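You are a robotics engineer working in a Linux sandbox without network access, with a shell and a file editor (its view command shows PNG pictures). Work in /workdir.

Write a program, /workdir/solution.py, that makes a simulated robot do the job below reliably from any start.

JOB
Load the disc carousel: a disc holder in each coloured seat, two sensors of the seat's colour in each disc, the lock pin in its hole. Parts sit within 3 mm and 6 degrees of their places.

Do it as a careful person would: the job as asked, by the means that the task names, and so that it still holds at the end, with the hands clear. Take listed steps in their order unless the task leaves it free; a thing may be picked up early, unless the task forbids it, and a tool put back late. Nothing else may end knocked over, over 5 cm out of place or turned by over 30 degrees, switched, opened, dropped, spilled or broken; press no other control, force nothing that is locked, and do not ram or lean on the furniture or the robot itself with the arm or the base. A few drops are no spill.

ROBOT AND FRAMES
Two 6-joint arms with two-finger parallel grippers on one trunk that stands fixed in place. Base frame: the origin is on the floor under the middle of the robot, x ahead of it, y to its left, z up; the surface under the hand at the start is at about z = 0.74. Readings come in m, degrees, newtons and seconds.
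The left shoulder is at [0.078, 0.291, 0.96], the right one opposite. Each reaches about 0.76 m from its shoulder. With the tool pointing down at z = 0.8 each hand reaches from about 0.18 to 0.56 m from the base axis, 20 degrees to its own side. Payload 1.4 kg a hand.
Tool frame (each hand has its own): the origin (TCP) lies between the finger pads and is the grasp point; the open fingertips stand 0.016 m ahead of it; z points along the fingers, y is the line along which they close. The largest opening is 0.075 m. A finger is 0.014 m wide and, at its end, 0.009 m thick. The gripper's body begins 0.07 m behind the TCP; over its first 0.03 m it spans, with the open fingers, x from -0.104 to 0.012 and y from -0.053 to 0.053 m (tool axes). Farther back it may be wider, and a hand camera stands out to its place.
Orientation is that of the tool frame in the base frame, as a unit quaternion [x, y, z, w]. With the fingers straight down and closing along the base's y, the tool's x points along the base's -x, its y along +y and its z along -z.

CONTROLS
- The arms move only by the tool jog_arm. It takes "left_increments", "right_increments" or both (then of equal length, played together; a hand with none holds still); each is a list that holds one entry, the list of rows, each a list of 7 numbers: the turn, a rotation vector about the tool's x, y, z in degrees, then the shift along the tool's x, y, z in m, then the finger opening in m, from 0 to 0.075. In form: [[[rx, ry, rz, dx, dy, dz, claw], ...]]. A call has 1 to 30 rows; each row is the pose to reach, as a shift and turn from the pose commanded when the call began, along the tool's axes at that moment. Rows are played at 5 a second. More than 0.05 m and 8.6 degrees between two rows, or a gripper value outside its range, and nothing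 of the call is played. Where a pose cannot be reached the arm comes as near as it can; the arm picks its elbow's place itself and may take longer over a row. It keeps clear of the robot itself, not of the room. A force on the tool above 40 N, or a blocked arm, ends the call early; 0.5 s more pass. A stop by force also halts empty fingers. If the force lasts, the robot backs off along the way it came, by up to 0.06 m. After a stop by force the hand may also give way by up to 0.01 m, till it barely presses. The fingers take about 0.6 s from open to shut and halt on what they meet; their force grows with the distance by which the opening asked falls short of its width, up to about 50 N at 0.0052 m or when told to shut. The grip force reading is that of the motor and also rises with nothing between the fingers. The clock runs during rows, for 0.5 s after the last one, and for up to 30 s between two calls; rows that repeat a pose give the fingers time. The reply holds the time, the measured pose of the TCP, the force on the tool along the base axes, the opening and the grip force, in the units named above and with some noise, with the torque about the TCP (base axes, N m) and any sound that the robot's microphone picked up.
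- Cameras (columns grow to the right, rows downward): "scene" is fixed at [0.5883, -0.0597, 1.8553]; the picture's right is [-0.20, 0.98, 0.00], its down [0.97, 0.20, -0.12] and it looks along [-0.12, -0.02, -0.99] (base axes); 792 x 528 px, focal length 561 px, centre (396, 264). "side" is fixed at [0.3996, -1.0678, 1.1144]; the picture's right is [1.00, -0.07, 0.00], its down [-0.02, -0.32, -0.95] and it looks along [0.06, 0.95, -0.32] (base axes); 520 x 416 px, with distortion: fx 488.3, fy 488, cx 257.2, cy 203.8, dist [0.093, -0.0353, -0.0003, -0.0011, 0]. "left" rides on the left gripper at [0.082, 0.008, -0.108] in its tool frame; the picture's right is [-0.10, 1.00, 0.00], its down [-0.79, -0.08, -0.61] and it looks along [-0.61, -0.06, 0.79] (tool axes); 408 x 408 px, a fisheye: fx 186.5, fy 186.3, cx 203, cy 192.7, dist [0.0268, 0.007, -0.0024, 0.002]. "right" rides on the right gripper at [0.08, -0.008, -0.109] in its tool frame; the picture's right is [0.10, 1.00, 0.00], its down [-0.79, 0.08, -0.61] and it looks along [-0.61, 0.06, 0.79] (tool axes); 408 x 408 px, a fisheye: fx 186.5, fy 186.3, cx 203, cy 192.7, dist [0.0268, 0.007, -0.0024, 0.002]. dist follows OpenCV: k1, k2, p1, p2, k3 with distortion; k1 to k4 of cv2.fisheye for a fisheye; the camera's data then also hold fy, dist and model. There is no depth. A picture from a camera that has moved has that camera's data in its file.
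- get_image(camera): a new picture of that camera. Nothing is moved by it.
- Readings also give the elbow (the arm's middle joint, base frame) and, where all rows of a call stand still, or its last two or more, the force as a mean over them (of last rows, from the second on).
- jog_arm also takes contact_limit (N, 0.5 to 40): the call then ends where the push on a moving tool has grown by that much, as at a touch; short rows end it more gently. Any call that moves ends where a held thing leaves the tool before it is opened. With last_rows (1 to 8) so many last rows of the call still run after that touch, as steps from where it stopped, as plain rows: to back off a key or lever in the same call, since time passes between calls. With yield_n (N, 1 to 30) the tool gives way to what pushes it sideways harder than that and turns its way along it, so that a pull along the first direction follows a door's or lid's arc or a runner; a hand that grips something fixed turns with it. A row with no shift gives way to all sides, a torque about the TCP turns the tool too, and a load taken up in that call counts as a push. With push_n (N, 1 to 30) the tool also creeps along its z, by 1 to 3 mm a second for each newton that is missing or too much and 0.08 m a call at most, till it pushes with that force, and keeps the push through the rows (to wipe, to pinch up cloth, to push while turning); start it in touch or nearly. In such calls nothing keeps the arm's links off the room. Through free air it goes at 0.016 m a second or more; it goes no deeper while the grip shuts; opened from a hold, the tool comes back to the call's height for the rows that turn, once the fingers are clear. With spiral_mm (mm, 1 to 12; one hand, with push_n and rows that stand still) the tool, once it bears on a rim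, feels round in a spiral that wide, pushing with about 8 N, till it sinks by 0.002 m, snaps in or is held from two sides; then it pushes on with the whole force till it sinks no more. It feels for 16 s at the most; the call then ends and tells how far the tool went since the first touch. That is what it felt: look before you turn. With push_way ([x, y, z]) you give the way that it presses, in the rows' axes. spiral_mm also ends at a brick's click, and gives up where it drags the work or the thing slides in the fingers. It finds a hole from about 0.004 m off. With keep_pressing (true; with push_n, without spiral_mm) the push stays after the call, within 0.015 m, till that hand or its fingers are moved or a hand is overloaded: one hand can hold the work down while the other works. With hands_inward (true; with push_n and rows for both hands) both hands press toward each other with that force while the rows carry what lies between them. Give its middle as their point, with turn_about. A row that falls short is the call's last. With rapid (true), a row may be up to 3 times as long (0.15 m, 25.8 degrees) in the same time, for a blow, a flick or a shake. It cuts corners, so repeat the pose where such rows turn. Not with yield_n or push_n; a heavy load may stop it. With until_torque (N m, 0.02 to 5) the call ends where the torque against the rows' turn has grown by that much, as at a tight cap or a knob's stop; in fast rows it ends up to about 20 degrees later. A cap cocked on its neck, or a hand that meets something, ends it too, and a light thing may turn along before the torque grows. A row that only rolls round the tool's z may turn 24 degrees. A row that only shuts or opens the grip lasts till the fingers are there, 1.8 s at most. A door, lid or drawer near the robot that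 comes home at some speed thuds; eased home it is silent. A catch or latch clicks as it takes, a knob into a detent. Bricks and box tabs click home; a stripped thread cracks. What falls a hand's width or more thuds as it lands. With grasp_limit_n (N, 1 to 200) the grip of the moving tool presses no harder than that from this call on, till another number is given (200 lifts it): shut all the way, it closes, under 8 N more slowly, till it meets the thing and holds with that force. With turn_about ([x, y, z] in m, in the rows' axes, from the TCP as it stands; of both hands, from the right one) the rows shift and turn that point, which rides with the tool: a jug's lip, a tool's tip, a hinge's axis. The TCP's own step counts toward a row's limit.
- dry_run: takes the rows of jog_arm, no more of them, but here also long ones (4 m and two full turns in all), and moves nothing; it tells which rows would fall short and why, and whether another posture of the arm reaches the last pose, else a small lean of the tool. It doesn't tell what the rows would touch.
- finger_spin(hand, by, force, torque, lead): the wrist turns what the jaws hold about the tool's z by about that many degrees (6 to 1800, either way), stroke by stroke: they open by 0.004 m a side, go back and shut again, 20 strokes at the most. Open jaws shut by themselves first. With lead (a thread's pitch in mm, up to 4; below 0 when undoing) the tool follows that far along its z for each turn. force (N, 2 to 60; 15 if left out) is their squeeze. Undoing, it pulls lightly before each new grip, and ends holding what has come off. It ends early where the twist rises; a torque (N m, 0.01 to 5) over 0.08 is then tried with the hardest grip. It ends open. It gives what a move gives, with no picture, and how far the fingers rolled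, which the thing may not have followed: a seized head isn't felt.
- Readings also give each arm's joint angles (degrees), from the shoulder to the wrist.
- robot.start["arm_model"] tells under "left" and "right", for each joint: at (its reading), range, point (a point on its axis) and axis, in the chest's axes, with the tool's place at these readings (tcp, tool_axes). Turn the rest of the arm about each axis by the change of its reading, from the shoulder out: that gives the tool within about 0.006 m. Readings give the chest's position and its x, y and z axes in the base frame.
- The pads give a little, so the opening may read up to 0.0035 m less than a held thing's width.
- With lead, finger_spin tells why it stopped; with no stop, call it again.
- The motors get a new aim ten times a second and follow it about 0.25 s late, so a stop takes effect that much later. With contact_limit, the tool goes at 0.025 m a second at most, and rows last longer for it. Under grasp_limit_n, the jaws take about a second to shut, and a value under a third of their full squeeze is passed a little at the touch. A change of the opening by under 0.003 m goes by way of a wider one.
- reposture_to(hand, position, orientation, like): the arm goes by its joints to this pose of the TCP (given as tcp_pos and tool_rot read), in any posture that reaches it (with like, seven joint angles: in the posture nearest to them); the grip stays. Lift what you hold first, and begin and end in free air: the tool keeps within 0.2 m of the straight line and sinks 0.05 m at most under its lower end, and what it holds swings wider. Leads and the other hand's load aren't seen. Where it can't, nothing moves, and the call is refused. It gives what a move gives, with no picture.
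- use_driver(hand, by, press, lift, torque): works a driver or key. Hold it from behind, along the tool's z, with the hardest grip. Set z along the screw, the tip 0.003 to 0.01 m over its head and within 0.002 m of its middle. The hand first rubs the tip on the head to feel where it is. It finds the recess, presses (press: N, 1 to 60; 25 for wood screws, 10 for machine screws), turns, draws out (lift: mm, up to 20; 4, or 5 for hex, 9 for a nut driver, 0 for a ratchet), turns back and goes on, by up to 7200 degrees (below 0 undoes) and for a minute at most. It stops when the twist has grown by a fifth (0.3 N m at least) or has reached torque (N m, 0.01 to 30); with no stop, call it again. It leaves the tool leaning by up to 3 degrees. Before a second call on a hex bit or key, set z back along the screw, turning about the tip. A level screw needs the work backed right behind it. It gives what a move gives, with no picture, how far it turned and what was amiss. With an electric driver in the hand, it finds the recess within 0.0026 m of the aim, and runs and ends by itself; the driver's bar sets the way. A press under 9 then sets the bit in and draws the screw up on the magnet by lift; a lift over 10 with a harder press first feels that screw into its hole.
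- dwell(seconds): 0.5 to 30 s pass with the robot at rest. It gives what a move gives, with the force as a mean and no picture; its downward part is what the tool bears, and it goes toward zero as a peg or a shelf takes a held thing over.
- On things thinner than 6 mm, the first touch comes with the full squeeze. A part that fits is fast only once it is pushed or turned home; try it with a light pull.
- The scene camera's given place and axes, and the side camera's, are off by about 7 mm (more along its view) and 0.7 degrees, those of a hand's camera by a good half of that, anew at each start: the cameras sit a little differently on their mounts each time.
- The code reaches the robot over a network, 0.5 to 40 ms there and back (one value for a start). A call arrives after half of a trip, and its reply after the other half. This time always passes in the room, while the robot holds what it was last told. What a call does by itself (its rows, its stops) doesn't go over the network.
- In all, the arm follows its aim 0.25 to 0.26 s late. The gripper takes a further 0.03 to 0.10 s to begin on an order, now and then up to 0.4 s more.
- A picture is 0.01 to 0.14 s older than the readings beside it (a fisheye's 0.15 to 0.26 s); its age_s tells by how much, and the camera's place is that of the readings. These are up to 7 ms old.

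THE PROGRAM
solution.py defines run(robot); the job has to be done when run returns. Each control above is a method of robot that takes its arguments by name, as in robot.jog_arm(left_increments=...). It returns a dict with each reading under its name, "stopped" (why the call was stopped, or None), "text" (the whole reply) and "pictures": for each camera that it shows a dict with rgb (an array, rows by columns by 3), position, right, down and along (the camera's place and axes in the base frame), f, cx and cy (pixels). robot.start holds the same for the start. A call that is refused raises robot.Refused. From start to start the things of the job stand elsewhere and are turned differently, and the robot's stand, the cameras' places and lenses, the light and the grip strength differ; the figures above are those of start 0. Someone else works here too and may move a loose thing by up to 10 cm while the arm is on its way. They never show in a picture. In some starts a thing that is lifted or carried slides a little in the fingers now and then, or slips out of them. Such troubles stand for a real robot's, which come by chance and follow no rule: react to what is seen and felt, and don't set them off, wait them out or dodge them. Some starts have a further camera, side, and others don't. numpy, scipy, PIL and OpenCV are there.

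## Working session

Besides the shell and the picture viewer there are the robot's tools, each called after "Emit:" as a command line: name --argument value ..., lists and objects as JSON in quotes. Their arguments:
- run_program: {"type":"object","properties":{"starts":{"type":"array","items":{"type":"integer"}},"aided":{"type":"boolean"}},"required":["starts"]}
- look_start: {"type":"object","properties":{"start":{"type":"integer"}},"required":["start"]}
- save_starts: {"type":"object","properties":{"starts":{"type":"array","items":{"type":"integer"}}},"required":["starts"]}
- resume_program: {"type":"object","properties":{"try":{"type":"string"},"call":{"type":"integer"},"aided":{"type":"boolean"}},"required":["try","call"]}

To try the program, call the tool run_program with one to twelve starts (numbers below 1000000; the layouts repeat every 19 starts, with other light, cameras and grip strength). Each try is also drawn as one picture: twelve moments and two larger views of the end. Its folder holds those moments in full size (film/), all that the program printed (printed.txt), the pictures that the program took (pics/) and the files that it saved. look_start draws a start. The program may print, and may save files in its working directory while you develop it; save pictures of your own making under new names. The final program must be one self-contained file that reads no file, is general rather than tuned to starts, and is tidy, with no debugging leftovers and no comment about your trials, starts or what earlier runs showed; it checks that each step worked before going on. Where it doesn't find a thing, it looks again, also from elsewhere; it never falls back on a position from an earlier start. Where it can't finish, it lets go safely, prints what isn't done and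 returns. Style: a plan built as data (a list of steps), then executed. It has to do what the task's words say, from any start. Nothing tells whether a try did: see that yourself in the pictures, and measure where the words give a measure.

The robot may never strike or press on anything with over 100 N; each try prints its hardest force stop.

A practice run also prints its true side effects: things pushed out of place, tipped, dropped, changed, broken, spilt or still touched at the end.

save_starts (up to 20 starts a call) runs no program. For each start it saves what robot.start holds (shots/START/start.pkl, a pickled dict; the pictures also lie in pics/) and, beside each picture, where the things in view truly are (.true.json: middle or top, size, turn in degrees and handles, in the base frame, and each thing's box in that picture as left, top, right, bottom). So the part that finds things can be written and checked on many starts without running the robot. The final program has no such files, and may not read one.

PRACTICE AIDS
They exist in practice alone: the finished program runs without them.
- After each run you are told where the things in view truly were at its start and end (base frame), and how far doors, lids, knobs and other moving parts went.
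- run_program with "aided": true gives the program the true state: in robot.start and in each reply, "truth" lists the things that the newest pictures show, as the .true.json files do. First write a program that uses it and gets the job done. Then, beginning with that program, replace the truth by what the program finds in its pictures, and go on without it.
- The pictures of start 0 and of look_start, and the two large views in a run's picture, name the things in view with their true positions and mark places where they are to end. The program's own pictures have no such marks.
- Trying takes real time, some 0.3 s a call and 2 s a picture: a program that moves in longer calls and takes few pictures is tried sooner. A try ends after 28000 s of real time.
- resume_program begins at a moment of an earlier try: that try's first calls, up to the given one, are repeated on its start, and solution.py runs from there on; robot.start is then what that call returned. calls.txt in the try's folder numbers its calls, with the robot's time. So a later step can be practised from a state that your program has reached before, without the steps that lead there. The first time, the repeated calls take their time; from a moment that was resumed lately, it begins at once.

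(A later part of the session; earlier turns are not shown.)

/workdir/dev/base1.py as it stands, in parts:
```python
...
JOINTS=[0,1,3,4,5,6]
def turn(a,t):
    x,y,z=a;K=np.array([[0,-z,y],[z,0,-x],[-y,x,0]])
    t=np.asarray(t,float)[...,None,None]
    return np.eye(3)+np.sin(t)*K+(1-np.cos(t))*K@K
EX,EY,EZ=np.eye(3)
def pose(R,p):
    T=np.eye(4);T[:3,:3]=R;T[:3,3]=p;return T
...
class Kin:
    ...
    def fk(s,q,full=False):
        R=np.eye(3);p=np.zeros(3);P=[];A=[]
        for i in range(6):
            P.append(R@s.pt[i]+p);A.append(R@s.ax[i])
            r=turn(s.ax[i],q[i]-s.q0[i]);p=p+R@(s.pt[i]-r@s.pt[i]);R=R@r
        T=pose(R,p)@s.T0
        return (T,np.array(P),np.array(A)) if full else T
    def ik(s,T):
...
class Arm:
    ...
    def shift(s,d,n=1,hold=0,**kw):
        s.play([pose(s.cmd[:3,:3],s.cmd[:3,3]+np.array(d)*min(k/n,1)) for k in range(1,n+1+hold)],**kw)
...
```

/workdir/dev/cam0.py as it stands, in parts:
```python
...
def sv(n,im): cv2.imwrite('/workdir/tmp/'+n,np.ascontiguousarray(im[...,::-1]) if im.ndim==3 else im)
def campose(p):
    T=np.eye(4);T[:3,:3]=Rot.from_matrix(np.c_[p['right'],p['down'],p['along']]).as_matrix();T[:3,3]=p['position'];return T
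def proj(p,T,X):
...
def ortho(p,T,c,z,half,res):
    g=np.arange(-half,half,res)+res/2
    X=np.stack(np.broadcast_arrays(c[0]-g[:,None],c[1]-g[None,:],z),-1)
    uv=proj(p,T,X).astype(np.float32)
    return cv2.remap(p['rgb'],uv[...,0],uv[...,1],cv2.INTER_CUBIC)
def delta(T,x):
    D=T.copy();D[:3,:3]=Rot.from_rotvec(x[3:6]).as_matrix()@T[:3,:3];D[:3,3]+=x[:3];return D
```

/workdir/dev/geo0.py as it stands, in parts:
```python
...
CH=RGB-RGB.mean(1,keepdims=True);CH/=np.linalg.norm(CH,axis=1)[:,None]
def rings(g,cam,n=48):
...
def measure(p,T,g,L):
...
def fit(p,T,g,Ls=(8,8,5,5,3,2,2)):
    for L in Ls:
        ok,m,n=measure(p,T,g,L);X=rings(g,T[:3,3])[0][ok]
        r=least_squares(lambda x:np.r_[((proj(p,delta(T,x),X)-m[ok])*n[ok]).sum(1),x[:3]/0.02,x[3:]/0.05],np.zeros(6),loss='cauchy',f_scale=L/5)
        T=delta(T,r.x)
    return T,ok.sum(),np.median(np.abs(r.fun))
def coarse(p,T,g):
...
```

Emit:
run_program --starts '[0]'

```text
start 0: the program ran to its end; ended at 264 s after 148 calls; force stops 0; side effects: none; picture: runs/003_start0/film.png
truly, at the start (base frame, m): disc holder middle [0.4, 0.18, 0.75], turned 104.0 degrees; green-top sensor middle [0.673, -0.194, 0.758], turned -121.0 degrees; green-top sensor middle [0.59, -0.457, 0.758], turned 131.0 degrees; disc holder middle [0.365, 0.068, 0.75], turned -58.0 degrees; blue-top sensor middle [0.652, -0.051, 0.758], turned 102.0 degrees; blue-top sensor middle [0.325, -0.481, 0.758], turned 67.0 degrees; disc holder middle [0.447, 0.285, 0.75], turned -76.0 degrees; purple-top sensor middle [0.431, -0.261, 0.758], turned -131.0 degrees; purple-top sensor middle [0.437, -0.589, 0.758], turned -29.0 degrees; disc holder middle [0.635, 0.056, 0.75], turned 93.0 degrees; red-top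 sensor middle [0.354, -0.26, 0.758], turned -22.0 degrees; red-top sensor middle [0.335, -0.546, 0.758], turned 58.0 degrees; disc holder middle [0.482, 0.073, 0.75], turned 17.0 degrees; yellow-top sensor middle [0.486, -0.598, 0.758], turned -72.0 degrees; yellow-top sensor middle [0.324, -0.363, 0.758], turned 8.0 degrees; lock pin middle [0.672, -0.33, 0.763], turned -100.0 degrees
truly, at the end (base frame, m): disc holder middle [0.4, 0.18, 0.75], turned 104.0 degrees; green-top sensor middle [0.673, -0.194, 0.758], turned -121.0 degrees; green-top sensor middle [0.59, -0.457, 0.758], turned 131.0 degrees; disc holder middle [0.365, 0.068, 0.75], turned -58.0 degrees; blue-top sensor middle [0.652, -0.051, 0.758], turned 102.0 degrees; blue-top sensor middle [0.325, -0.481, 0.758], turned 67.0 degrees; disc holder middle [0.447, 0.285, 0.75], turned -76.0 degrees; purple-top sensor middle [0.431, -0.261, 0.758], turned -131.0 degrees; purple-top sensor middle [0.437, -0.589, 0.758], turned -29.0 degrees; disc holder middle [0.635, 0.056, 0.75], turned 93.0 degrees; red-top sensor middle [0.354, -0.26, 0.758], turned -22.0 degrees; red-top sensor middle [0.335, -0.546, 0.758], turned 58.0 degrees; disc holder middle [0.482, 0.073, 0.75], turned 17.0 degrees; yellow-top sensor middle [0.486, -0.598, 0.758], turned -72.0 degrees; yellow-top sensor middle [0.324, -0.363, 0.758], turned 8.0 degrees; lock pin middle [0.672, -0.33, 0.763], turned -100.0 degrees
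0.41  0.13 -0.13 -0.4 ] F [1.5, 0.0, 0.8]  
r 236.6 [ 0.444 -0.192  0.868] e [ 0.8 -1.2 -2.8] dq [-0.17  0.86 -0.72  0.43 -0.06 -0.45] F [4.3, 0.0, 1.3]  
r 237.5 [ 0.442 -0.192  0.868] e [-0.4 -2.  -4.2] dq [-0.2   1.09 -0.69  0.64  0.01 -0.49] F [5.3, 0.8, -0.2]  
r 238.4 [ 0.44  -0.192  0.868] e [-0.6 -1.6 -4.2] dq [-0.15  1.07 -0.65  0.62  0.01 -0.43] F [5.1, 0.7, 0.3]  
r 239.3 [ 0.44  -0.194  0.868] e [-1.4 -0.1 -4.3] dq [ 0.02  0.85 -0.29  0.34 -0.1  -0.15] F [6.7, 1.4, 0.8]  
r 240.3 [ 0.44  -0.196  0.868] e [-1.2  0.8 -4.2] dq [ 0.11  0.95 -0.48  0.44 -0.09  0.08] F [5.3, 1.5, -0.5]  
r 241.2 [ 0.44  -0.198  0.868] e [-2.   1.8 -4.3] dq [ 0.27  0.84 -0.26  0.33 -0.09  0.23] F [5.5, 2.1, 1.2]  
r 242.1 [ 0.44  -0.2    0.868] e [-2.   2.8 -4.2] dq [ 0.39  0.9  -0.38  0.39 -0.09  0.36] F [5.4, 1.0, -0.5]  
r 243.0 [ 0.44  -0.2    0.866] e [-2.   2.3 -3.6] dq [ 0.34  0.72 -0.23  0.31 -0.08  0.3 ] F [5.8, 1.7, -0.6]  
r 243.9 [ 0.44  -0.2    0.864] e [-1.9  2.1 -3.4] dq [ 0.31  0.6  -0.1   0.19 -0.07  0.27] F [4.2, 1.7, -0.5]  
r 244.8 [ 0.44  -0.2    0.862] e [-1.7  2.1 -2. ] dq [ 0.31  0.45 -0.19  0.31 -0.06  0.27] F [4.4, 1.6, -0.3]  
r 245.8 [ 0.44 -0.2   0.86] e [-1.8  2.1 -1.5] dq [ 0.32  0.28 -0.05  0.22 -0.04  0.28] F [4.0, 0.8, 0.1]  
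r 248.0 [ 0.47 -0.13  0.9 ] e [-1.3 -2.3  3.7] dq [-0.22 -1.45  1.78 -0.72 -0.15 -0.5 ] F [-12.2, -5.1, -2.3]  
r 250.1 [ 0.46  -0.235  0.83 ] e [-1.2  2.5 -3.8] dq [ 0.34  1.07 -0.83  0.68  0.04  0.47] F [7.1, 1.5, -0.4]  
r 252.4 [ 0.46  -0.235  0.78 ] e [ 1.8  3.3 22.3] dq [ 0.38 -2.22 -1.51  3.16  0.05  0.51] F [-0.1, 0.5, 0.0] stopped in row 9 (right hand): the force on the tool changed by as much as was asked; the commanded pose now lies on the row's line, as far along as the tool got ["stopped in row 9 (right hand): the force on the tool changed by as much as was asked; the commanded pose now lies on the row's line, as far along as the tool got"]
r 254.2 [ 0.4618 -0.2317  0.8023] e [ 0.2  0.2 -0.5] dq [ 0.02  0.1  -0.06 -0.04  0.    0.02] F [2.1, -0.3, 6.7]  
r 256.7 [ 0.437  -0.2215  0.8018] e [22.7 -7.3 -0.3] dq [-1.02  0.18 -0.88 -3.79  1.23 -1.2 ] F [5.2, -0.8, 9.5]  
r 258.0 [ 0.4597 -0.2288  0.8815] e [-18.    1.5 -33.2] dq [ 0.44  3.37  2.86 -0.74 -0.54  0.28] F [-2.2, -0.5, -1.6]  
r 260.2 [ 0.47 -0.13  0.9 ] e [-14.1   2.4 -22.5] dq [ 0.24 -0.02  5.87 -2.52 -1.92  0.24] F [-4.2, -3.1, -0.5]  
r 264.1 [ 0.25 -0.45  0.98] e [ -5.2   7.  -11.4] dq [1.62 2.6  0.89 1.22 1.82 1.86] F [4.0, -2.0, 1.9]
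```

```bash
cd /workdir; cut -c1-130 runs/003_start0/printed.txt | sed -n '1,12p;44,90p'; python3 -c "
import cv2,numpy as np,glob
f=sorted(glob.glob('runs/003_start0/pics/*.png'))[-6:]
print(f)
ims=[cv2.resize(cv2.imread(k)[20:300,60:340],None,fx=2,fy=2,interpolation=cv2.INTER_CUBIC) for k in f[:5]]
ims.append(cv2.resize(cv2.imread(f[5])[170:370,270:470],(560,560),interpolation=cv2.INTER_CUBIC))
cv2.imwrite('tmp/a.png',np.vstack([np.hstack(ims[:3]),np.hstack(ims[3:])]))
import pickle
L=pickle.load(open('runs/003_start0/log.pkl','rb'))
print(sum(t for n,kw,r,t in L if n=='get_image'),sum(t for n,kw,r,t in L if n!='get_image'))
"
```

```text
l 2.6 [0.25 0.45 0.98] e [ 3.   1.4 -0.2] dq [ 0.22  0.63 -0.62 -0.1   0.21  0.37] F [2.8, 0.5, 0.5]  
r 8.3 [ 0.5159 -0.2083  0.8729] e [-3.7 -0.6  3. ] dq [-0.11 -0.9   0.78  0.2  -0.42 -0.42] F [-3.8, -1.5, -0.1]  
r 14.6 [ 0.5086 -0.052   0.9081] e [ 0.3 -3.3  2.9] dq [-0.23 -1.06  1.26 -0.69  0.38  0.48] F [-6.1, -2.7, -2.5]  
r 21.0 [ 0.4349 -0.1563  0.872 ] e [-1.5  3.  -3.8] dq [ 0.29  0.88 -0.52  0.36 -0.47 -0.39] F [2.1, 1.7, 0.0]  
r 25.5 [ 0.5282 -0.1678  0.8795] e [-1.2  1.9  2.9] dq [ 0.33 -0.61  0.44 -0.18  0.34  0.59] F [-8.1, -0.4, -1.7]  
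r 27.8 [ 0.5056 -0.1851  0.8974] e [-1.2 -0.1  2.1] dq [-0.08 -0.84  0.98 -0.52 -0.29  0.49] F [-7.5, -3.6, -1.4]  
r 33.2 [ 0.3832 -0.0169  0.9251] e [-1.  -0.7 -4.4] dq [-0.08  0.52  0.1   0.02 -0.34 -0.41] F [4.0, 3.3, 1.6]  
r 37.3 [ 0.4437 -0.2489  0.9015] e [-1.2  1.7 -2.8] dq [ 0.35  0.33  0.2  -0.18  0.23  0.56] F [4.7, 2.0, 0.4]  
r 39.7 [ 0.4601 -0.2325  0.8764] e [-1.7  0.3  2.7] dq [ 0.41 -1.19  1.29 -0.71  0.66 -0.47] F [-7.1, 0.0, -1.0]  
r 43.2 [0.4109 0.0203 0.8956] e [-3.  -2.1  1. ] dq [-0.12 -0.51  0.54  0.32 -0.52 -0.39] F [-0.2, -1.7, -0.2]  
r 46.8 [ 0.4456 -0.1537  0.9376] e [-0.4  0.7  2.1] dq [ 0.27 -0.49  0.34 -0.22  0.47  0.28] F [-3.2, -1.6, -0.9]  
r 49.1 [ 0.5573 -0.1094  0.8902] e [-2.   2.9  4.6] dq [ 0.22 -0.36 -0.42  0.74 -0.59 -0.33] F [-1.0, 0.7, 1.1]  
l 181.3 [ 0.4027 -0.0274  0.9145] e [-0.4 -0.3  2.8] dq [ 0.25 -0.75  0.66 -0.52  0.55 -0.32] F [-0.9, 0.2, 0.6]  
l 185.8 [ 0.4317 -0.0265  0.8831] e [ 0.8  3.4 -6. ] dq [-0.2   1.08 -0.67  0.77  0.55  0.43] F [1.8, -1.3, -0.5]  
l 189.4 [ 0.3745 -0.0768  0.8708] e [-0.2  0.9  2.7] dq [-0.26 -0.93  0.93 -0.5  -0.67  0.3 ] F [-4.4, 6.2, -0.9]  
l 195.2 [0.25 0.45 0.98] e [1.8 1.4 0. ] dq [ 0.44  0.52 -0.5   0.04  0.67 -0.07] F [3.4, 2.9, 2.4]  
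r 197.9 [ 0.42 -0.2   0.9 ] e [-2.1 -1.3  2.2] dq [-0.07 -0.41  0.19  0.45 -0.02 -0.35] F [-6.1, -1.7, -2.0]  
r 198.9 [ 0.42 -0.2   0.9 ] e [-2.1 -0.2  2. ] dq [ 0.1  -0.45  0.28  0.28 -0.01 -0.41] F [-4.9, -2.6, -1.4]  
r 199.9 [ 0.42 -0.2   0.9 ] e [-2.1 -0.1  2.1] dq [ 0.12 -0.45  0.26  0.31 -0.01 -0.39] F [-5.8, -2.0, -1.9]  
r 200.9 [ 0.42 -0.2   0.9 ] e [-2.  -0.1  2.1] dq [ 0.11 -0.43  0.22  0.32 -0.01 -0.4 ] F [-5.8, -1.4, -0.3]  
r 201.9 [ 0.42 -0.2   0.9 ] e [-2.  -0.1  2.1] dq [ 0.11 -0.43  0.22  0.32 -0.01 -0.4 ] F [-5.6, -1.4, -0.5]  
r 204.5 [ 0.42 -0.2   0.9 ] e [-1.8  0.   2.1] dq [ 0.12 -0.49  0.3   0.19  0.   -0.39] F [-5.7, -1.6, -1.8]  
r 207.0 [ 0.42 -0.2   0.9 ] e [-1.7  0.1  2.2] dq [ 0.13 -0.47  0.24  0.23  0.   -0.38] F [-5.5, -0.7, -1.1]  
r 209.5 [ 0.42 -0.2   0.9 ] e [-1.6  0.2  2.4] dq [ 0.14 -0.44  0.16  0.29  0.   -0.37] F [-4.3, -1.7, -1.1]  
r 210.4 [ 0.42 -0.2   0.86] e [ 2.  -0.1  6.2] dq [-0.08 -0.55 -0.67  0.64 -0.06 -0.36] F [0.5, -0.1, 2.3]  
r 211.1 [ 0.42 -0.2   0.86] e [1.9 0.5 6.1] dq [ 0.01 -0.53 -0.68  0.62 -0.06 -0.38] F [0.4, -0.3, 1.9]  
r 211.8 [ 0.42 -0.2   0.86] e [1.8 0.5 6.1] dq [ 0.02 -0.55 -0.64  0.61 -0.06 -0.38] F [0.0, -0.6, 1.9]  
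r 212.6 [ 0.42 -0.2   0.86] e [1.8 0.5 6. ] dq [ 0.02 -0.55 -0.63  0.59 -0.06 -0.38] F [-0.1, -0.2, 2.3]  
r 213.3 [ 0.42 -0.2   0.86] e [1.7 0.5 6. ] dq [ 0.02 -0.57 -0.59  0.58 -0.06 -0.37] F [0.6, 0.0, 1.0]  
r 214.0 [ 0.42 -0.2   0.86] e [1.7 0.4 5.9] dq [ 0.01 -0.57 -0.57  0.55 -0.06 -0.39] F [0.2, 0.0, 1.3]  
r 214.7 [ 0.42 -0.2   0.86] e [1.6 0.4 5.9] dq [ 0.01 -0.48 -0.7   0.71 -0.07 -0.39] F [-0.2, 0.0, 1.5]  
r 215.6 [ 0.44 -0.2   0.86] e [-1.6  2.2  1.8] dq [ 0.36 -0.68  0.68 -0.34  0.03  0.21] F [-8.0, -1.8, -0.4]  
r 218.3 [ 0.44 -0.2   0.86] e [-1.   2.3  2.1] dq [ 0.34 -0.56  0.4  -0.18  0.03  0.31] F [-4.9, -1.1, -0.8]  
r 221.1 [ 0.44 -0.2   0.86] e [-0.9  2.2  2.1] dq [ 0.33 -0.54  0.37 -0.17  0.03  0.29] F [-5.1, -1.1, -0.4]  
r 223.8 [ 0.44 -0.2   0.86] e [-0.7  2.2  2.1] dq [ 0.32 -0.5   0.29 -0.14  0.03  0.28] F [-4.4, -1.1, -0.7]  
r 224.7 [ 0.442 -0.2    0.86 ] e [-1.3  2.3  1.9] dq [ 0.35 -0.5   0.37 -0.1   0.02  0.31] F [-5.3, -1.2, -0.1]  
r 225.6 [ 0.444 -0.2    0.86 ] e [-2.   2.7  2.3] dq [ 0.42 -0.66  0.55 -0.12  0.02  0.38] F [-5.6, -1.3, 0.3]  
r 226.5 [ 0.446 -0.2    0.86 ] e [-1.   2.1  2.7] dq [ 0.31 -0.49  0.17  0.09  0.02  0.27] F [-6.3, -0.6, -0.8]  
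r 227.4 [ 0.448 -0.2    0.86 ] e [-1.5  2.5  1.6] dq [ 0.37 -0.52  0.49 -0.19  0.02  0.34] F [-6.1, -0.2, 0.0]  
r 228.4 [ 0.448 -0.198  0.86 ] e [-1.3  0.9  2.3] dq [ 0.17 -0.62  0.48 -0.1   0.02  0.13] F [-5.8, -1.0, -1.2]  
r 229.3 [ 0.448 -0.196  0.86 ] e [-0.9  0.1  2.4] dq [ 0.06 -0.58  0.4  -0.05  0.02  0.02] F [-5.9, -1.8, -0.1]  
r 230.2 [ 0.448 -0.194  0.86 ] e [-0.4 -0.9  1.9] dq [-0.07 -0.5   0.38 -0.11  0.02 -0.22] F [-4.3, -2.9, 0.1]  
r 231.1 [ 0.448 -0.192  0.86 ] e [ 0.1 -1.6  1.9] dq [-0.18 -0.43  0.26 -0.06  0.02 -0.33] F [-4.6, -2.8, 0.2]  
r 232.0 [ 0.448 -0.192  0.862] e [-0.5 -2.   1.2] dq [-0.21 -0.32  0.27  0.05  0.   -0.36] F [-4.3, -2.3, -0.7]  
r 232.9 [ 0.448 -0.192  0.864] e [ 0.  -1.8  1.2] dq [-0.21 -0.18  0.04  0.14  0.   -0.36] F [-4.1, -2.2, -0.4]  
r 233.8 [ 0.448 -0.192  0.866] e [-0.7 -1.9 -0.4] dq [-0.2  -0.03  0.19  0.07 -0.02 -0.35] F [-4.7, -1.7, -1.5]  
r 234.8 [ 0.448 -0.192  0.868] e [-0.7 -2.  -1. ] dq [-0.22 -0.01  0.29 -0.05 -0.02 -0.37] F [-3.3, -2.1, -0.6]  
r 235.7 [ 0.446 -0.192  0.868] e [ 1.1 -0.5 -1. ] dq [-0.12  0.38 -0.41  0.13 -0.13 -0.4 ] F [1.5, 0.0, 0.8]  
r 236.6 [ 0.444 -0.192  0.868] e [ 0.8 -1.2 -2.8] dq [-0.17  0.86 -0.72  0.43 -0.06 -0.45] F [4.3, 0.0, 1.3]  
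r 237.5 [ 0.442 -0.192  0.868] e [-0.4 -2.  -4.2] dq [-0.2   1.09 -0.69  0.64  0.01 -0.49] F [5.3, 0.8, -0.2]  
r 238.4 [ 0.44  -0.192  0.868] e [-0.6 -1.6 -4.2] dq [-0.15  1.07 -0.65  0.62  0.01 -0.43] F [5.1, 0.7, 0.3]  
r 239.3 [ 0.44  -0.194  0.868] e [-1.4 -0.1 -4.3] dq [ 0.02  0.85 -0.29  0.34 -0.1  -0.15] F [6.7, 1.4, 0.8]  
r 240.3 [ 0.44  -0.196  0.868] e [-1.2  0.8 -4.2] dq [ 0.11  0.95 -0.48  0.44 -0.09  0.08] F [5.3, 1.5, -0.5]  
r 241.2 [ 0.44  -0.198  0.868] e [-2.   1.8 -4.3] dq [ 0.27  0.84 -0.26  0.33 -0.09  0.23] F [5.5, 2.1, 1.2]  
r 242.1 [ 0.44  -0.2    0.868] e [-2.   2.8 -4.2] dq [ 0.39  0.9  -0.38  0.39 -0.09  0.36] F [5.4, 1.0, -0.5]  
r 243.0 [ 0.44  -0.2    0.866] e [-2.   2.3 -3.6] dq [ 0.34  0.72 -0.23  0.31 -0.08  0.3 ] F [5.8, 1.7, -0.6]  
r 243.9 [ 0.44  -0.2    0.864] e [-1.9  2.1 -3.4] dq [ 0.31  0.6  -0.1   0.19 -0.07  0.27] F [4.2, 1.7, -0.5]  
r 244.8 [ 0.44  -0.2    0.862] e [-1.7  2.1 -2. ] dq [ 0.31  0.45 -0.19  0.31 -0.06  0.27] F [4.4, 1.6, -0.3]  
r 245.8 [ 0.44 -0.2   0.86] e [-1.8  2.1 -1.5] dq [ 0.32  0.28 -0.05  0.22 -0.04  0.28] F [4.0, 0.8, 0.1]  
['runs/003_start0/pics/165_right.png', 'runs/003_start0/pics/167_right.png', 'runs/003_start0/pics/169_right.png', 'runs/003_start0/pics/173_right.png', 'runs/003_start0/pics/176_right.png', 'runs/003_start0/pics/178_scene.png']
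69.65056252479553 174.0351791381836
```

View /workdir/tmp/a.png

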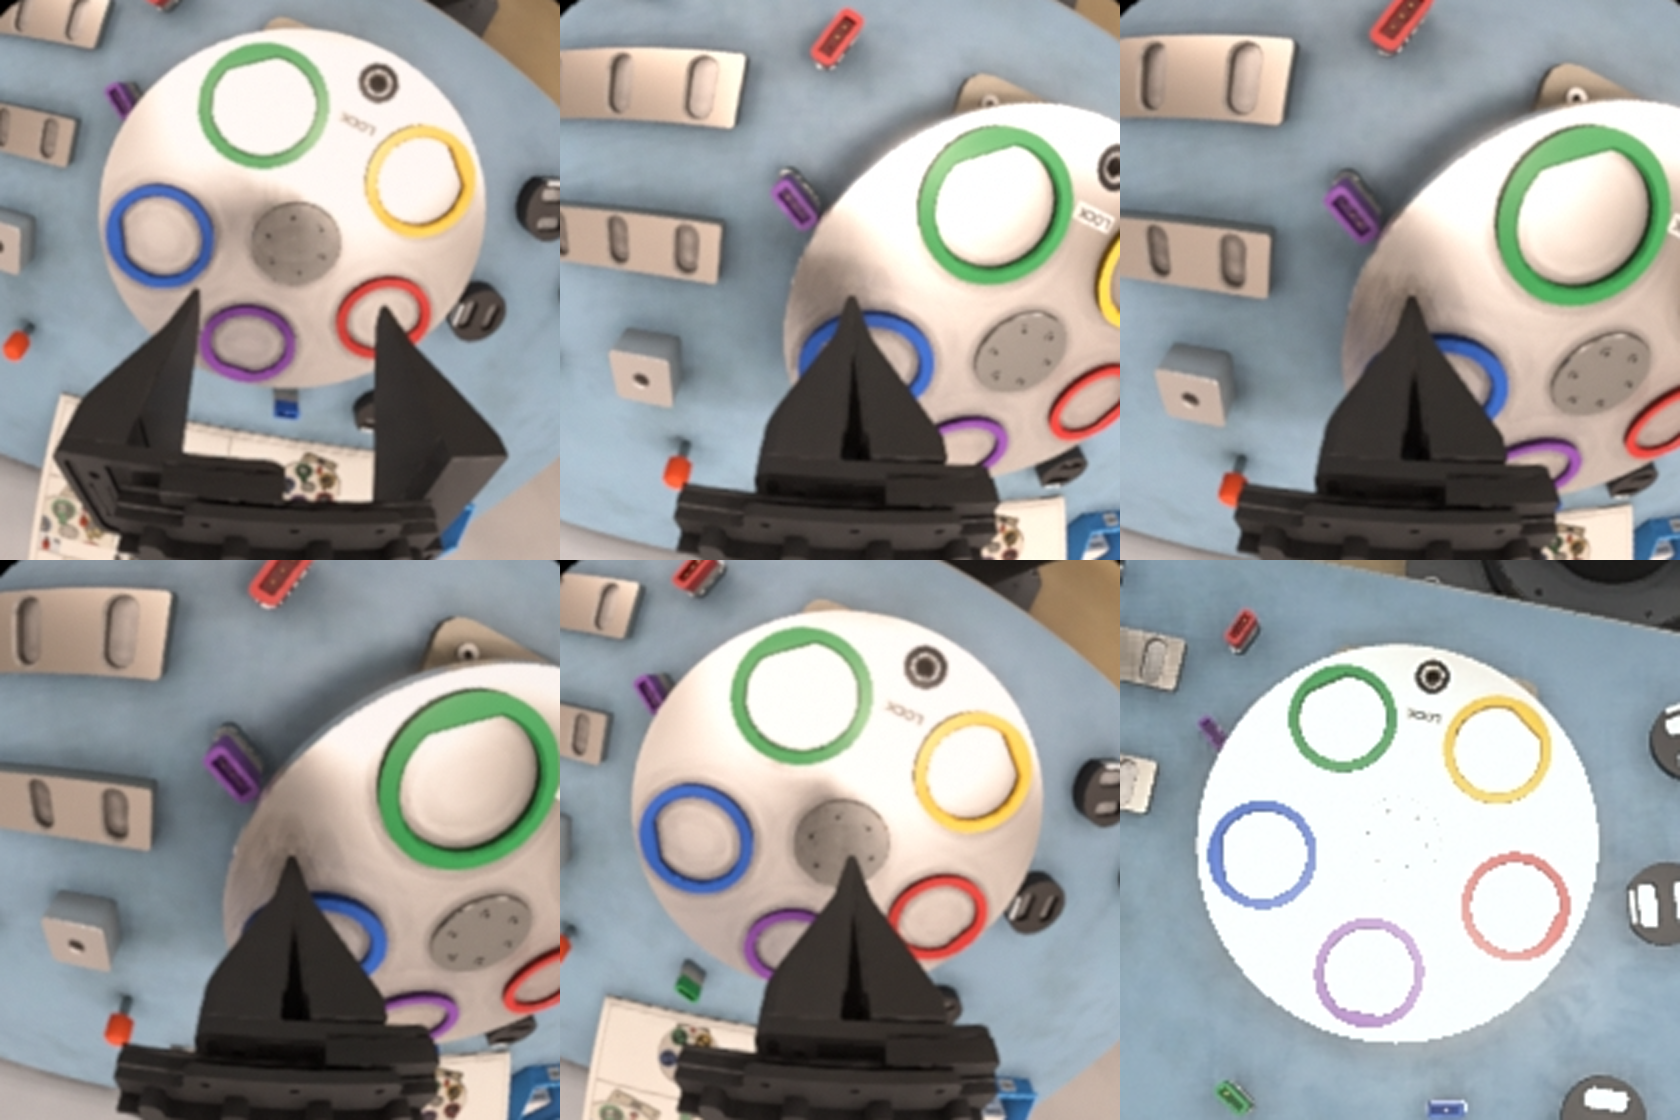

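```bash
cd /workdir; cat > dev/cal0.py <<'EOF'
from geo0 import *
from base1 import *
import sys
L=pickle.load(open('runs/003_start0/log.pkl','rb'))
st=L[0][2]
g=np.array([0.094,0.03798,0.030755,0.00253,0.02724,0.00144])*92/94
D=[]
K={s:Kin(st,s) for s in ['left','right']}
Mt={s:np.linalg.inv(K[s].fk(np.radians(st['arm_model'][s]['at'])[JOINTS]))@campose(st['pictures'][s]) for s in K}
print(Mt)
for i,(n,kw,r,t) in enumerate(L):
    if n=='get_image' and kw['camera'] in K:
        s=kw['camera'];p=r['pictures'][s]
        T=campose(p);q=K[s].ik(T@np.linalg.inv(Mt[s]))[0]
        T[:3,3]-=[0.483,-0.13,0.783];T=delta(T,np.r_[0,0,0,np.radians([1.6,0.3,-2.3] if s=='right' else [1.1,2.4,-2.3])]);T=coarse(p,T,g);T,n,e=fit(p,T,g)
        print(s,n,round(e,3),end='; ')
        D.append(dict(s=s,q=q,T=T,n=n,e=e,i=i,p=p,r=L[i-1][2]))
pickle.dump((D,Mt,st),open('tmp/cal.pkl','wb'))
EOF
python3 dev/cal0.py
cat > dev/cal1.py <<'EOF'
from geo0 import *
from base1 import *
D,Mt,st=pickle.load(open('tmp/cal.pkl','rb'))
K={s:Kin(st,s) for s in ['left','right']}
D=[d for d in D if d['n']>150 and d['e']<0.25 and d['i']<135]
def tau(k,q):
    T,P,A=k.fk(q,True)
    C=[(1,0.5*(P[1]+P[2]),1.2),(2,0.5*(P[2]+P[3]),1.0),(3,0.5*(P[3]+P[4]),0.45),(4,P[5],0.4),(5,T[:3,3]+T[:3,:3]@[-0.044,0,-0.09],0.6)]
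    return np.array([sum(A[j]@np.cross(c-P[j],[0,0,-9.81*m]) for l,c,m in C if l>=j) for j in range(6)])
for d in D: d['tau']=tau(K[d['s']],d['q'])
def run(feat,nf,name):
    def res(x):
        out=[]
        for d in D:
            y=x[5:17+nf] if d['s']=='left' else x[17+nf:]
            q=d['q']+y[:6]+feat(d,y[12:])
            T=K[d['s']].fk(q)@Mt[d['s']]@pose(Rot.from_rotvec(y[9:12]).as_matrix(),y[6:9])
            O=d['T'].copy();O[:3,3]*=1+x[4];O=pose(turn(EZ,x[3]),x[:3]+[0.483,-0.13,0.783])@O
            E=np.linalg.inv(O)@T
            out.append(np.r_[O[:3,:3]@(E[:3,:3]@[0,0,0.135]+E[:3,3]-[0,0,0.135])*1000,O[:3,:3]@Rot.from_matrix(E[:3,:3]).as_rotvec(degrees=True)*3])
        return np.r_[np.ravel(out),x*2]
    r=least_squares(res,np.zeros(5+2*(12+nf)))
    e=r.fun[:6*len(D)].reshape(-1,6)/[1,1,1,3,3,3];x=r.x
    print(name,'rms',e.std(0).round(2),'car',x[:5])
    for y in (x[5:17+nf],x[17+nf:]): print('  off',np.degrees(y[:6]).round(2),'he',(y[6:9]*1000).round(1),np.degrees(y[9:12]).round(2),'f',np.degrees(y[12:]).round(2))
    return e
if __name__=='__main__':
    run(lambda d,y:0,0,'offset')
    run(lambda d,y:d['tau']*np.r_[0,y,0],4,'compl')
    run(lambda d,y:(d['q']-np.radians([0,45,70,50,90,0]))*y,6,'gain')
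    e=run(lambda d,y:d['tau']*np.r_[0,y[:4],0]+(d['q']-np.radians([0,45,70,50,90,0]))*y[4:],10,'both')
    e=run(lambda d,y:d['tau']*np.r_[0,y[:4],0]+np.tanh(d['tau']/0.05)*np.r_[0,0,0,y[4:6],0],6,'compl+play')
    for d,ee in zip(D,e): print(d['s'][0],np.degrees(d['q']).round(0),d['tau'].round(2),ee.round(2))
EOF
python3 dev/cal1.py
```

```text
{'left': array([[-0.0964, -0.7866, -0.6099,  0.0822],
       [ 0.9953, -0.0753, -0.0601,  0.0077],
       [ 0.0014, -0.6129,  0.7902, -0.1073],
       [ 0.    ,  0.    ,  0.    ,  1.    ]]), 'right': array([[ 0.0983, -0.7863, -0.6099,  0.0793],
       [ 0.9952,  0.0787,  0.059 , -0.0081],
       [ 0.0016, -0.6127,  0.7903, -0.1106],
       [ 0.    ,  0.    ,  0.    ,  1.    ]])}
right 257 0.17; right 304 0.169; right 431 0.189; right 438 0.167; right 394 0.181; right 460 0.14; right 331 0.122; right 411 0.129; right 378 0.146; right 427 0.113; right 289 0.147; right 331 0.136; right 383 0.173; right 455 0.149; right 320 0.136; right 380 0.193; right 370 0.151; right 435 0.167; right 400 0.181; right 457 0.144; right 352 0.179; right 392 0.134; left 402 0.127; left 453 0.125; left 395 0.172; left 411 0.126; left 379 0.162; left 383 0.212; left 261 0.151; left 352 0.149; left 433 0.145; left 350 0.176; left 342 0.146; left 380 0.158; left 408 0.175; left 399 0.174; left 325 0.181; left 352 0.167; left 357 0.176; left 417 0.17; left 359 0.17; left 448 0.132; left 324 0.161; left 388 0.202; right 444 0.125; right 356 0.15; right 297 0.162; right 279 0.172; right 398 0.132; offset rms [0.62 0.93 0.69 0.13 0.12 0.16] car [-0.004   0.0162  0.008   0.0124  0.0069]
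  off [-1.24  0.16 -0.04  2.47 -1.   -1.55] he [1.9 7.8 3.1] [-0.02 -0.85  1.29] f []
  off [ 0.   -0.11  0.28 -0.38 -1.78  0.72] he [ 0.5  3.6 -9. ] [-0.19 -0.52  0.51] f []
compl rms [0.58 0.91 0.63 0.1  0.09 0.16] car [-0.0048  0.0163  0.0075  0.0128  0.0052]
  off [-1.18 -0.31 -1.12  2.56 -0.97 -1.5 ] he [1.7 6.3 4.9] [-0.18 -0.81  1.26] f [0.03 0.2  0.53 0.98]
  off [ 0.05 -0.59  0.48 -0.28 -1.74  0.73] he [ 0.5  2.1 -7.3] [-0.36 -0.53  0.52] f [ 0.03 -0.03  0.45  1.18]
gain rms [0.58 0.92 0.63 0.1  0.08 0.15] car [-0.0046  0.0173  0.0114  0.0144 -0.002 ]
  off [-0.92  0.12 -0.77  3.49 -0.99 -1.49] he [1.7 7.2 5. ] [-0.16 -0.78  1.27] f [-0.42 -0.14 -0.3  -0.87 -0.48  0.01]
  off [ 0.4  -0.21 -0.24  0.44 -1.74  0.75] he [ 0.5  3.2 -7.2] [-0.36 -0.54  0.53] f [-0.57 -0.11 -0.28 -0.71 -0.7  -0.07]
both rms [0.6  0.9  0.55 0.09 0.08 0.15] car [-0.004   0.0168  0.0094  0.0136  0.0008]
  off [-1.01  0.34 -2.52  2.85 -0.97 -1.52] he [1.7 6.8 5.1] [-0.18 -0.83  1.27] f [-0.01  0.36  0.56  0.22 -0.33  0.48  0.37  0.26 -0.42  0.  ]
  off [ 0.26 -1.99  0.89  0.06 -1.72  0.73] he [ 0.5  2.9 -7.3] [-0.37 -0.51  0.53] f [ 0.18 -0.2   0.31 11.55 -0.43 -1.23 -0.16 -0.41  5.79 -0.06]
compl+play rms [0.56 0.87 0.65 0.11 0.09 0.16] car [-0.0048  0.0162  0.0074  0.0125  0.0055]
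  off [-1.17 -0.27 -1.22  2.28 -0.96 -1.51] he [1.7 6.3 4.9] [-0.17 -0.82  1.26] f [0.03 0.22 0.4  0.13 0.31 0.16]
  off [ 0.04 -0.61  0.42 -0.31 -1.74  0.74] he [ 0.6  2.1 -7.3] [-0.36 -0.53  0.52] f [ 0.03 -0.02  0.32  0.41  0.08  0.15]
r [ 16.  42.  70.  66. 117.  99.] [ 0.   10.23  4.9   0.13 -0.27  0.  ] [-0.04  1.61  0.07  0.12 -0.    0.21]
r [ 25.  51.  47.  73.  64. -87.] [ 0.   11.23  5.11  0.3   0.26  0.  ] [-0.42  0.36  0.29  0.11  0.07  0.2 ]
r [ 23.  28.  94.  52. 109.  75.] [ 0.    8.6   4.83  0.25 -0.19  0.  ] [ 0.6  -0.69  0.46  0.01  0.02 -0.18]
r [ 17.  47.  59.  61.  83. -42.] [ 0.   11.03  5.22  0.4   0.07  0.  ] [ 0.43 -1.06 -0.08 -0.09  0.14 -0.13]
r [ 19.  51.  50.  81.  89. -73.] [ 0.   11.01  4.87  0.05  0.01  0.  ] [ 0.03  0.73  0.11 -0.16  0.18  0.3 ]
r [ 47.  32.  77.  61. 118.  57.] [ 0.    9.31  5.12  0.31 -0.28  0.  ] [ 0.31 -0.18  0.86  0.   -0.13  0.11]
r [ 15.  28.  89.  58.  94. -52.] [ 0.    8.58  4.93  0.23 -0.05 -0.  ] [ 0.11 -0.82 -0.65  0.18 -0.07 -0.17]
r [ 10.  39.  75.  63.  87. -16.] [0.   9.85 4.91 0.16 0.03 0.  ] [-0.34 -0.48 -0.13 -0.06  0.13 -0.2 ]
r [ 43.  40.  70.  61. 106.  76.] [ 0.   10.18  5.15  0.34 -0.16  0.  ] [ 0.47  0.71  0.73 -0.12  0.   -0.01]
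r [ 24.  41.  58.  78.  94. -10.] [ 0.   10.12  4.96  0.16 -0.04  0.  ] [ 0.16 -1.36 -0.44  0.15  0.04 -0.07]
r [22. 46. 60. 47. 96. 16.] [ 0.   11.28  5.55  0.73 -0.05  0.  ] [ 0.62 -0.98  0.36  0.12  0.11 -0.25]
r [ 24.  25.  98.  56.  87. -29.] [0.   7.99 4.64 0.1  0.04 0.  ] [-0.69  0.81 -0.01 -0.05 -0.06  0.15]
r [ 10.  46.  63.  50.  83. -31.] [ 0.   11.07  5.42  0.61  0.07  0.  ] [-0.1  -0.83 -0.29 -0.02  0.12 -0.11]
r [ 24.  50.  42.  83. 102.  83.] [ 0.   10.98  4.94  0.23 -0.12  0.  ] [-0.2   1.06 -0.61 -0.1   0.13  0.08]
r [ 27.  36.  83.  65.  95. -38.] [ 0.    9.29  4.62 -0.03 -0.06 -0.  ] [-0.43  1.38  0.3   0.18 -0.12  0.2 ]
r [ 14.  47.  50.  59.  69. -50.] [ 0.   11.21  5.45  0.65  0.2   0.  ] [-0.04 -1.33 -0.05 -0.12  0.03 -0.19]
r [  8.   9. 106.  52.  90. -24.] [0.   6.33 5.15 0.42 0.   0.  ] [-0.22 -0.72 -1.26 -0.22  0.02 -0.27]
r [11. 46. 53. 68. 87.  6.] [ 0.   10.92  5.24  0.44  0.03  0.  ] [ 0.45  2.09 -0.42  0.04  0.09  0.1 ]
r [ 30.  33.  84.  65.  76. -63.] [0.   9.01 4.73 0.03 0.14 0.  ] [-0.06  0.2   0.14  0.19 -0.09  0.22]
r [ 19.  42.  63.  81. 100.  76.] [ 0.   10.02  4.77 -0.05 -0.1   0.  ] [ 0.   -1.05 -0.3  -0.08  0.09 -0.15]
r [ 24.  48.  57.  79.  70. -91.] [ 0.   10.69  4.78 -0.04  0.2   0.  ] [-0.27  0.85  0.28  0.06  0.07  0.24]
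r [43. 26. 93. 33. 99.  5.] [ 0.    8.86  5.46  0.78 -0.08  0.  ] [-0.35  0.12  0.67  0.16 -0.09  0.05]
l [ 33.  43.  53.  74.  76. -68.] [ 0.   10.51  5.11  0.32  0.14  0.  ] [-0.77 -0.33 -1.48 -0.02  0.14 -0.17]
l [ 54.  45.  52.  59. 115.  43.] [ 0.   11.08  5.46  0.66 -0.23  0.  ] [ 0.33  0.26 -0.12  0.15  0.14  0.01]
l [ 40.  45.  59.  59.  61. -60.] [ 0.   10.9   5.33  0.5   0.27  0.  ] [0.6  0.4  0.03 0.   0.01 0.18]
l [ 50.  54.  39.  74. 100.  56.] [ 0.   11.53  5.17  0.45 -0.1   0.  ] [-0.35 -0.2  -0.01 -0.02  0.04 -0.09]
l [ 51.  38.  68.  57. 102.  32.] [ 0.   10.21  5.31  0.49 -0.12  0.  ] [-0.16 -0.16  0.78 -0.05  0.08 -0.11]
l [ 50.  64.  31.  83.  82. -62.] [ 0.   12.01  4.93  0.17  0.08  0.  ] [ 1.3   0.63  0.87 -0.02 -0.07  0.09]
l [ 42.  50.  60.  68.  91. -58.] [ 0.   10.98  4.96  0.16 -0.01  0.  ] [ 0.6   1.11  1.3   0.09 -0.06  0.16]
l [43. 41. 70. 50. 90. 11.] [ 0.   10.55  5.34  0.55  0.    0.  ] [-0.21 -0.04  0.04 -0.13  0.04  0.09]
l [ 35.  32.  76.  72.  62. -82.] [0.   9.13 4.91 0.09 0.27 0.  ] [-0.59  0.52  0.01 -0.01  0.03  0.05]
l [ 37.  58.  35.  82. 105.  76.] [ 0.   11.63  4.96  0.22 -0.15  0.  ] [-1.   -0.76 -1.08  0.12 -0.1  -0.16]
l [37. 63. 29. 71. 94. -3.] [ 0.   12.29  5.24  0.51 -0.04  0.  ] [ 0.75 -0.11 -0.89 -0.17  0.2   0.09]
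l [ 41.  56.  40.  68.  78. -14.] [ 0.   11.82  5.27  0.48  0.12  0.  ] [-0.81 -1.02  0.52 -0.02  0.02 -0.12]
l [ 44.  44.  59.  73. 108.  87.] [ 0.   10.46  5.02  0.19 -0.18  0.  ] [-0.31 -0.49 -0.29  0.08 -0.08 -0.14]
l [ 40.  50.  53.  71.  70. -85.] [ 0.   11.1   5.07  0.25  0.2   0.  ] [ 0.5   0.64 -0.25 -0.04  0.02  0.06]
l [ 35.  35.  83.  58.  57. -86.] [0.   9.37 4.85 0.18 0.32 0.  ] [ 0.2  -0.04  0.18 -0.2  -0.06  0.12]
l [30. 59. 41. 82. 80. 46.] [ 0.   11.6   4.84  0.02  0.1  -0.  ] [-0.34  0.11 -1.37  0.05 -0.09  0.13]
l [ 47.  57.  47.  71.  90. -69.] [ 0.   11.68  5.05  0.22 -0.    0.  ] [-0.27 -1.13  1.51  0.02 -0.08 -0.18]
l [ 43.  51.  48.  62. 103.  36.] [ 0.   11.48  5.38  0.57 -0.13  0.  ] [ 1.44  1.79 -0.27  0.03  0.01  0.28]
l [ 50.  31.  89.  38. 115.  39.] [ 0.    9.32  5.29  0.64 -0.23  0.  ] [ 0.42 -0.24  0.03  0.04 -0.   -0.05]
l [41. 48. 50. 80. 97. 86.] [ 0.   10.81  4.95  0.14 -0.07  0.  ] [ 0.55  0.59 -0.66 -0.14  0.11  0.16]
l [ 43.  43.  68.  49.  89. -21.] [ 0.   10.79  5.36  0.58  0.01  0.  ] [-1.2  -1.29  0.19  0.02  0.03 -0.14]
l [ 58.  56.  48.  75.  98. -81.] [ 0.   11.47  4.93  0.1  -0.09 -0.  ] [-0.68 -0.67  0.91 -0.04 -0.02 -0.17]
```

```bash
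cd /workdir; cat > dev/cal2.py <<'EOF'
from cal1 import *
L=pickle.load(open('runs/003_start0/log.pkl','rb'))
for s in K:
    prev=np.radians(st[s+'_joint angles'])[JOINTS];pl=np.zeros(6);H={}
    for i,(n,kw,r,t) in enumerate(L):
        if n=='jog_arm':
            q=np.radians(r[s+'_joint angles'])[JOINTS];pl=np.clip(pl+(q-prev)/np.radians(0.15),-1,1);prev=q
        H[i]=pl
    for d in D:
        if d['s']==s:d['pl']=H[d['i']]
e=run(lambda d,y:d['tau']*np.r_[0,y[:4],0]+d['pl']*y[4:],10,'compl+play')
e=run(lambda d,y:d['tau']*np.r_[0,y[:4],0]+d['pl']*y[4:10]+np.tanh(d['tau']/0.1)*np.r_[0,0,0,y[10:12],0],12,'compl+play+g')
for d,ee in list(zip(D,e))[::3]: print(d['s'][0],np.degrees(d['q']).round(0),d['tau'].round(2),ee.round(2))
EOF
python3 dev/cal2.py
```

```text
compl+play rms [0.39 0.34 0.49 0.07 0.07 0.05] car [-0.0035  0.017   0.0079  0.0146  0.002 ]
  off [-1.3  -0.19 -0.73  2.44 -0.98 -1.52] he [1.7 7.4 4.1] [-0.2  -0.82  1.27] f [ 0.05  0.08  0.54  0.76 -0.13 -0.07 -0.02 -0.   -0.09 -0.03]
  off [ 0.11 -0.49 -0.31 -0.23 -1.74  0.71] he [ 0.2  2.8 -7.2] [-0.34 -0.49  0.52] f [ 0.06  0.05  0.36  0.64 -0.16 -0.07  0.01 -0.02 -0.1  -0.05]
compl+play+g rms [0.33 0.35 0.5  0.08 0.06 0.05] car [-0.0034  0.017   0.0077  0.0145  0.0022]
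  off [-1.31 -0.19 -0.75  2.15 -0.98 -1.52] he [1.7 7.4 4. ] [-0.18 -0.82  1.28] f [ 0.05  0.1   0.36  0.41 -0.13 -0.07 -0.03  0.01 -0.08 -0.03  0.3   0.06]
  off [ 0.11 -0.47 -0.47 -0.27 -1.73  0.72] he [ 0.2  2.7 -7.2] [-0.34 -0.49  0.53] f [ 0.06  0.07  0.14  0.34 -0.16 -0.07  0.01 -0.03 -0.09 -0.05  0.13  0.07]
r [ 16.  42.  70.  66. 117.  99.] [ 0.   10.23  4.9   0.13 -0.27  0.  ] [-0.24  0.09  0.27  0.13 -0.04  0.12]
r [ 17.  47.  59.  61.  83. -42.] [ 0.   11.03  5.22  0.4   0.07  0.  ] [ 0.26  0.18 -0.19 -0.06  0.09 -0.01]
r [ 15.  28.  89.  58.  94. -52.] [ 0.    8.58  4.93  0.23 -0.05 -0.  ] [-0.03 -0.36 -0.68 -0.01 -0.01 -0.08]
r [ 24.  41.  58.  78.  94. -10.] [ 0.   10.12  4.96  0.16 -0.04  0.  ] [-0.08 -0.5  -0.02  0.06 -0.09  0.03]
r [ 10.  46.  63.  50.  83. -31.] [ 0.   11.07  5.42  0.61  0.07  0.  ] [-0.23  0.01 -0.43  0.    0.12  0.01]
r [ 14.  47.  50.  59.  69. -50.] [ 0.   11.21  5.45  0.65  0.2   0.  ] [-0.42 -0.18 -0.06 -0.11  0.02 -0.06]
r [ 30.  33.  84.  65.  76. -63.] [0.   9.01 4.73 0.03 0.14 0.  ] [ 0.24  0.04 -0.23  0.15 -0.01  0.02]
r [43. 26. 93. 33. 99.  5.] [ 0.    8.86  5.46  0.78 -0.08  0.  ] [ 0.05  0.21  0.37  0.1  -0.06 -0.05]
l [ 40.  45.  59.  59.  61. -60.] [ 0.   10.9   5.33  0.5   0.27  0.  ] [ 0.32  0.1  -0.37  0.04  0.01  0.08]
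l [ 50.  64.  31.  83.  82. -62.] [ 0.   12.01  4.93  0.17  0.08  0.  ] [ 0.28 -0.25  0.92 -0.04 -0.05 -0.02]
l [ 35.  32.  76.  72.  62. -82.] [0.   9.13 4.91 0.09 0.27 0.  ] [-0.41  0.4   0.03  0.01  0.01 -0.06]
l [ 41.  56.  40.  68.  78. -14.] [ 0.   11.82  5.27  0.48  0.12  0.  ] [ 0.19  0.01 -0.1  -0.01  0.05  0.03]
l [ 35.  35.  83.  58.  57. -86.] [0.   9.37 4.85 0.18 0.32 0.  ] [ 0.06  0.15 -0.14 -0.14 -0.05  0.02]
l [ 43.  51.  48.  62. 103.  36.] [ 0.   11.48  5.38  0.57 -0.13  0.  ] [ 0.47  0.55 -0.69  0.05  0.04  0.1 ]
l [ 43.  43.  68.  49.  89. -21.] [ 0.   10.79  5.36  0.58  0.01  0.  ] [-0.4  -0.32 -0.05  0.06  0.    0.03]
```

```bash
cd /workdir; cat > dev/lay0.py <<'EOF'
from geo0 import *
from base1 import *
import json,glob
g=np.array([0.094,0.03798,0.030755,0.00253,0.02724,0.00144])*92/94
def find(p):
    T=campose(p);res=0.003
    im=ortho(p,T,(0.42,-0.1),0.79,0.36,res).astype(np.float32)
    ch=im-im.mean(-1,keepdims=True);mag=np.linalg.norm(ch,axis=-1)+1e-6
    gg=np.arange(-20,21)*res;r=np.hypot(gg[:,None],gg[None])
    k=(np.abs(r-0.0335)<0.004)*1.;k/=k.sum();o=((r<0.025)|(np.abs(r-0.042)<0.002))*1.;k-=o/o.sum()
    S=[cv2.filter2D((ch@CH[i]).astype(np.float32),-1,k) for i in range(5)]
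    best=None
    for a in np.radians(np.arange(-180,180,2)):
        sc=sum(np.sqrt(np.maximum(ndimage.shift(S[i],(g[0]*np.cos(a+i*2*np.pi/5)/res,g[0]*np.sin(a+i*2*np.pi/5)/res),order=0),0)) for i in range(5))
        i,j=np.unravel_index(sc.argmax(),sc.shape)
        if best is None or sc[i,j]>best[0]: best=(sc[i,j],0.42+0.36-(i+.5)*res,-0.1+0.36-(j+.5)*res,a)
    return best
ims=[];out=[]
for s in range(19):
    st=pickle.load(open(f'shots/{s}/start.pkl','rb'));p=st['pictures']['scene']
    b=find(p);C=pose(turn(EZ,b[3]),[b[1],b[2],0.787])
    T=np.linalg.inv(C)@campose(p);T0=T
    for L in (4,3,2,2):
        ok,m,n=measure(p,T,g,L);X=rings(g,T[:3,3])[0][ok]
        r=least_squares(lambda x:((proj(p,pose(turn(EZ,x[2]),[x[0],x[1],0])@T,X)-m[ok])*n[ok]).sum(1),np.zeros(3),loss='cauchy',f_scale=L/5)
        T=pose(turn(EZ,r.x[2]),[r.x[0],r.x[1],0])@T
    C=campose(p)@np.linalg.inv(T)
    print(s,round(b[0],1),C[:2,3],np.degrees(np.arctan2(C[1,0],C[0,0])).round(1))
    out.append(C)
    ims.append(ortho(p,T,(0.1,-0.05),-0.035,0.55,0.002)[60:420])
pickle.dump(out,open('tmp/car.pkl','wb'))
ims.append(np.median(ims,0).astype(np.uint8))
sv('a.png',np.vstack([np.hstack([ims[i] for i in k]) for k in [(0,1,2),(3,5,9),(11,16,19)]]))
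EOF
python3 dev/lay0.py
```

```text
0 31.6 [ 0.4852 -0.1328] -0.3
1 41.2 [ 0.3972 -0.0212] -0.3
2 36.7 [ 0.4417 -0.0159] 0.6
3 39.1 [ 0.3811 -0.0619] -0.6
4 28.6 [ 0.3729 -0.1537] 0.2
5 33.5 [ 0.4301 -0.1344] -0.3
6 40.4 [ 0.3606 -0.0823] -0.2
7 33.2 [ 0.3881 -0.1691] -0.3
8 41.7 [ 0.3783 -0.0479] -0.6
9 34.9 [ 0.4745 -0.0343] -0.4
10 35.9 [ 0.3799 -0.0766] 0.6
11 37.2 [0.4215 0.0382] -0.2
12 39.2 [ 0.4771 -0.039 ] -0.3
13 34.2 [ 0.4226 -0.0866] -0.5
14 45.8 [ 0.4372 -0.0304] -0.0
15 43.0 [ 0.388  -0.1423] -0.2
16 18.4 [ 0.323  -0.1376] 0.9
17 29.1 [ 0.3872 -0.1277] 0.7
18 34.0 [ 0.3817 -0.1199] -0.5
```

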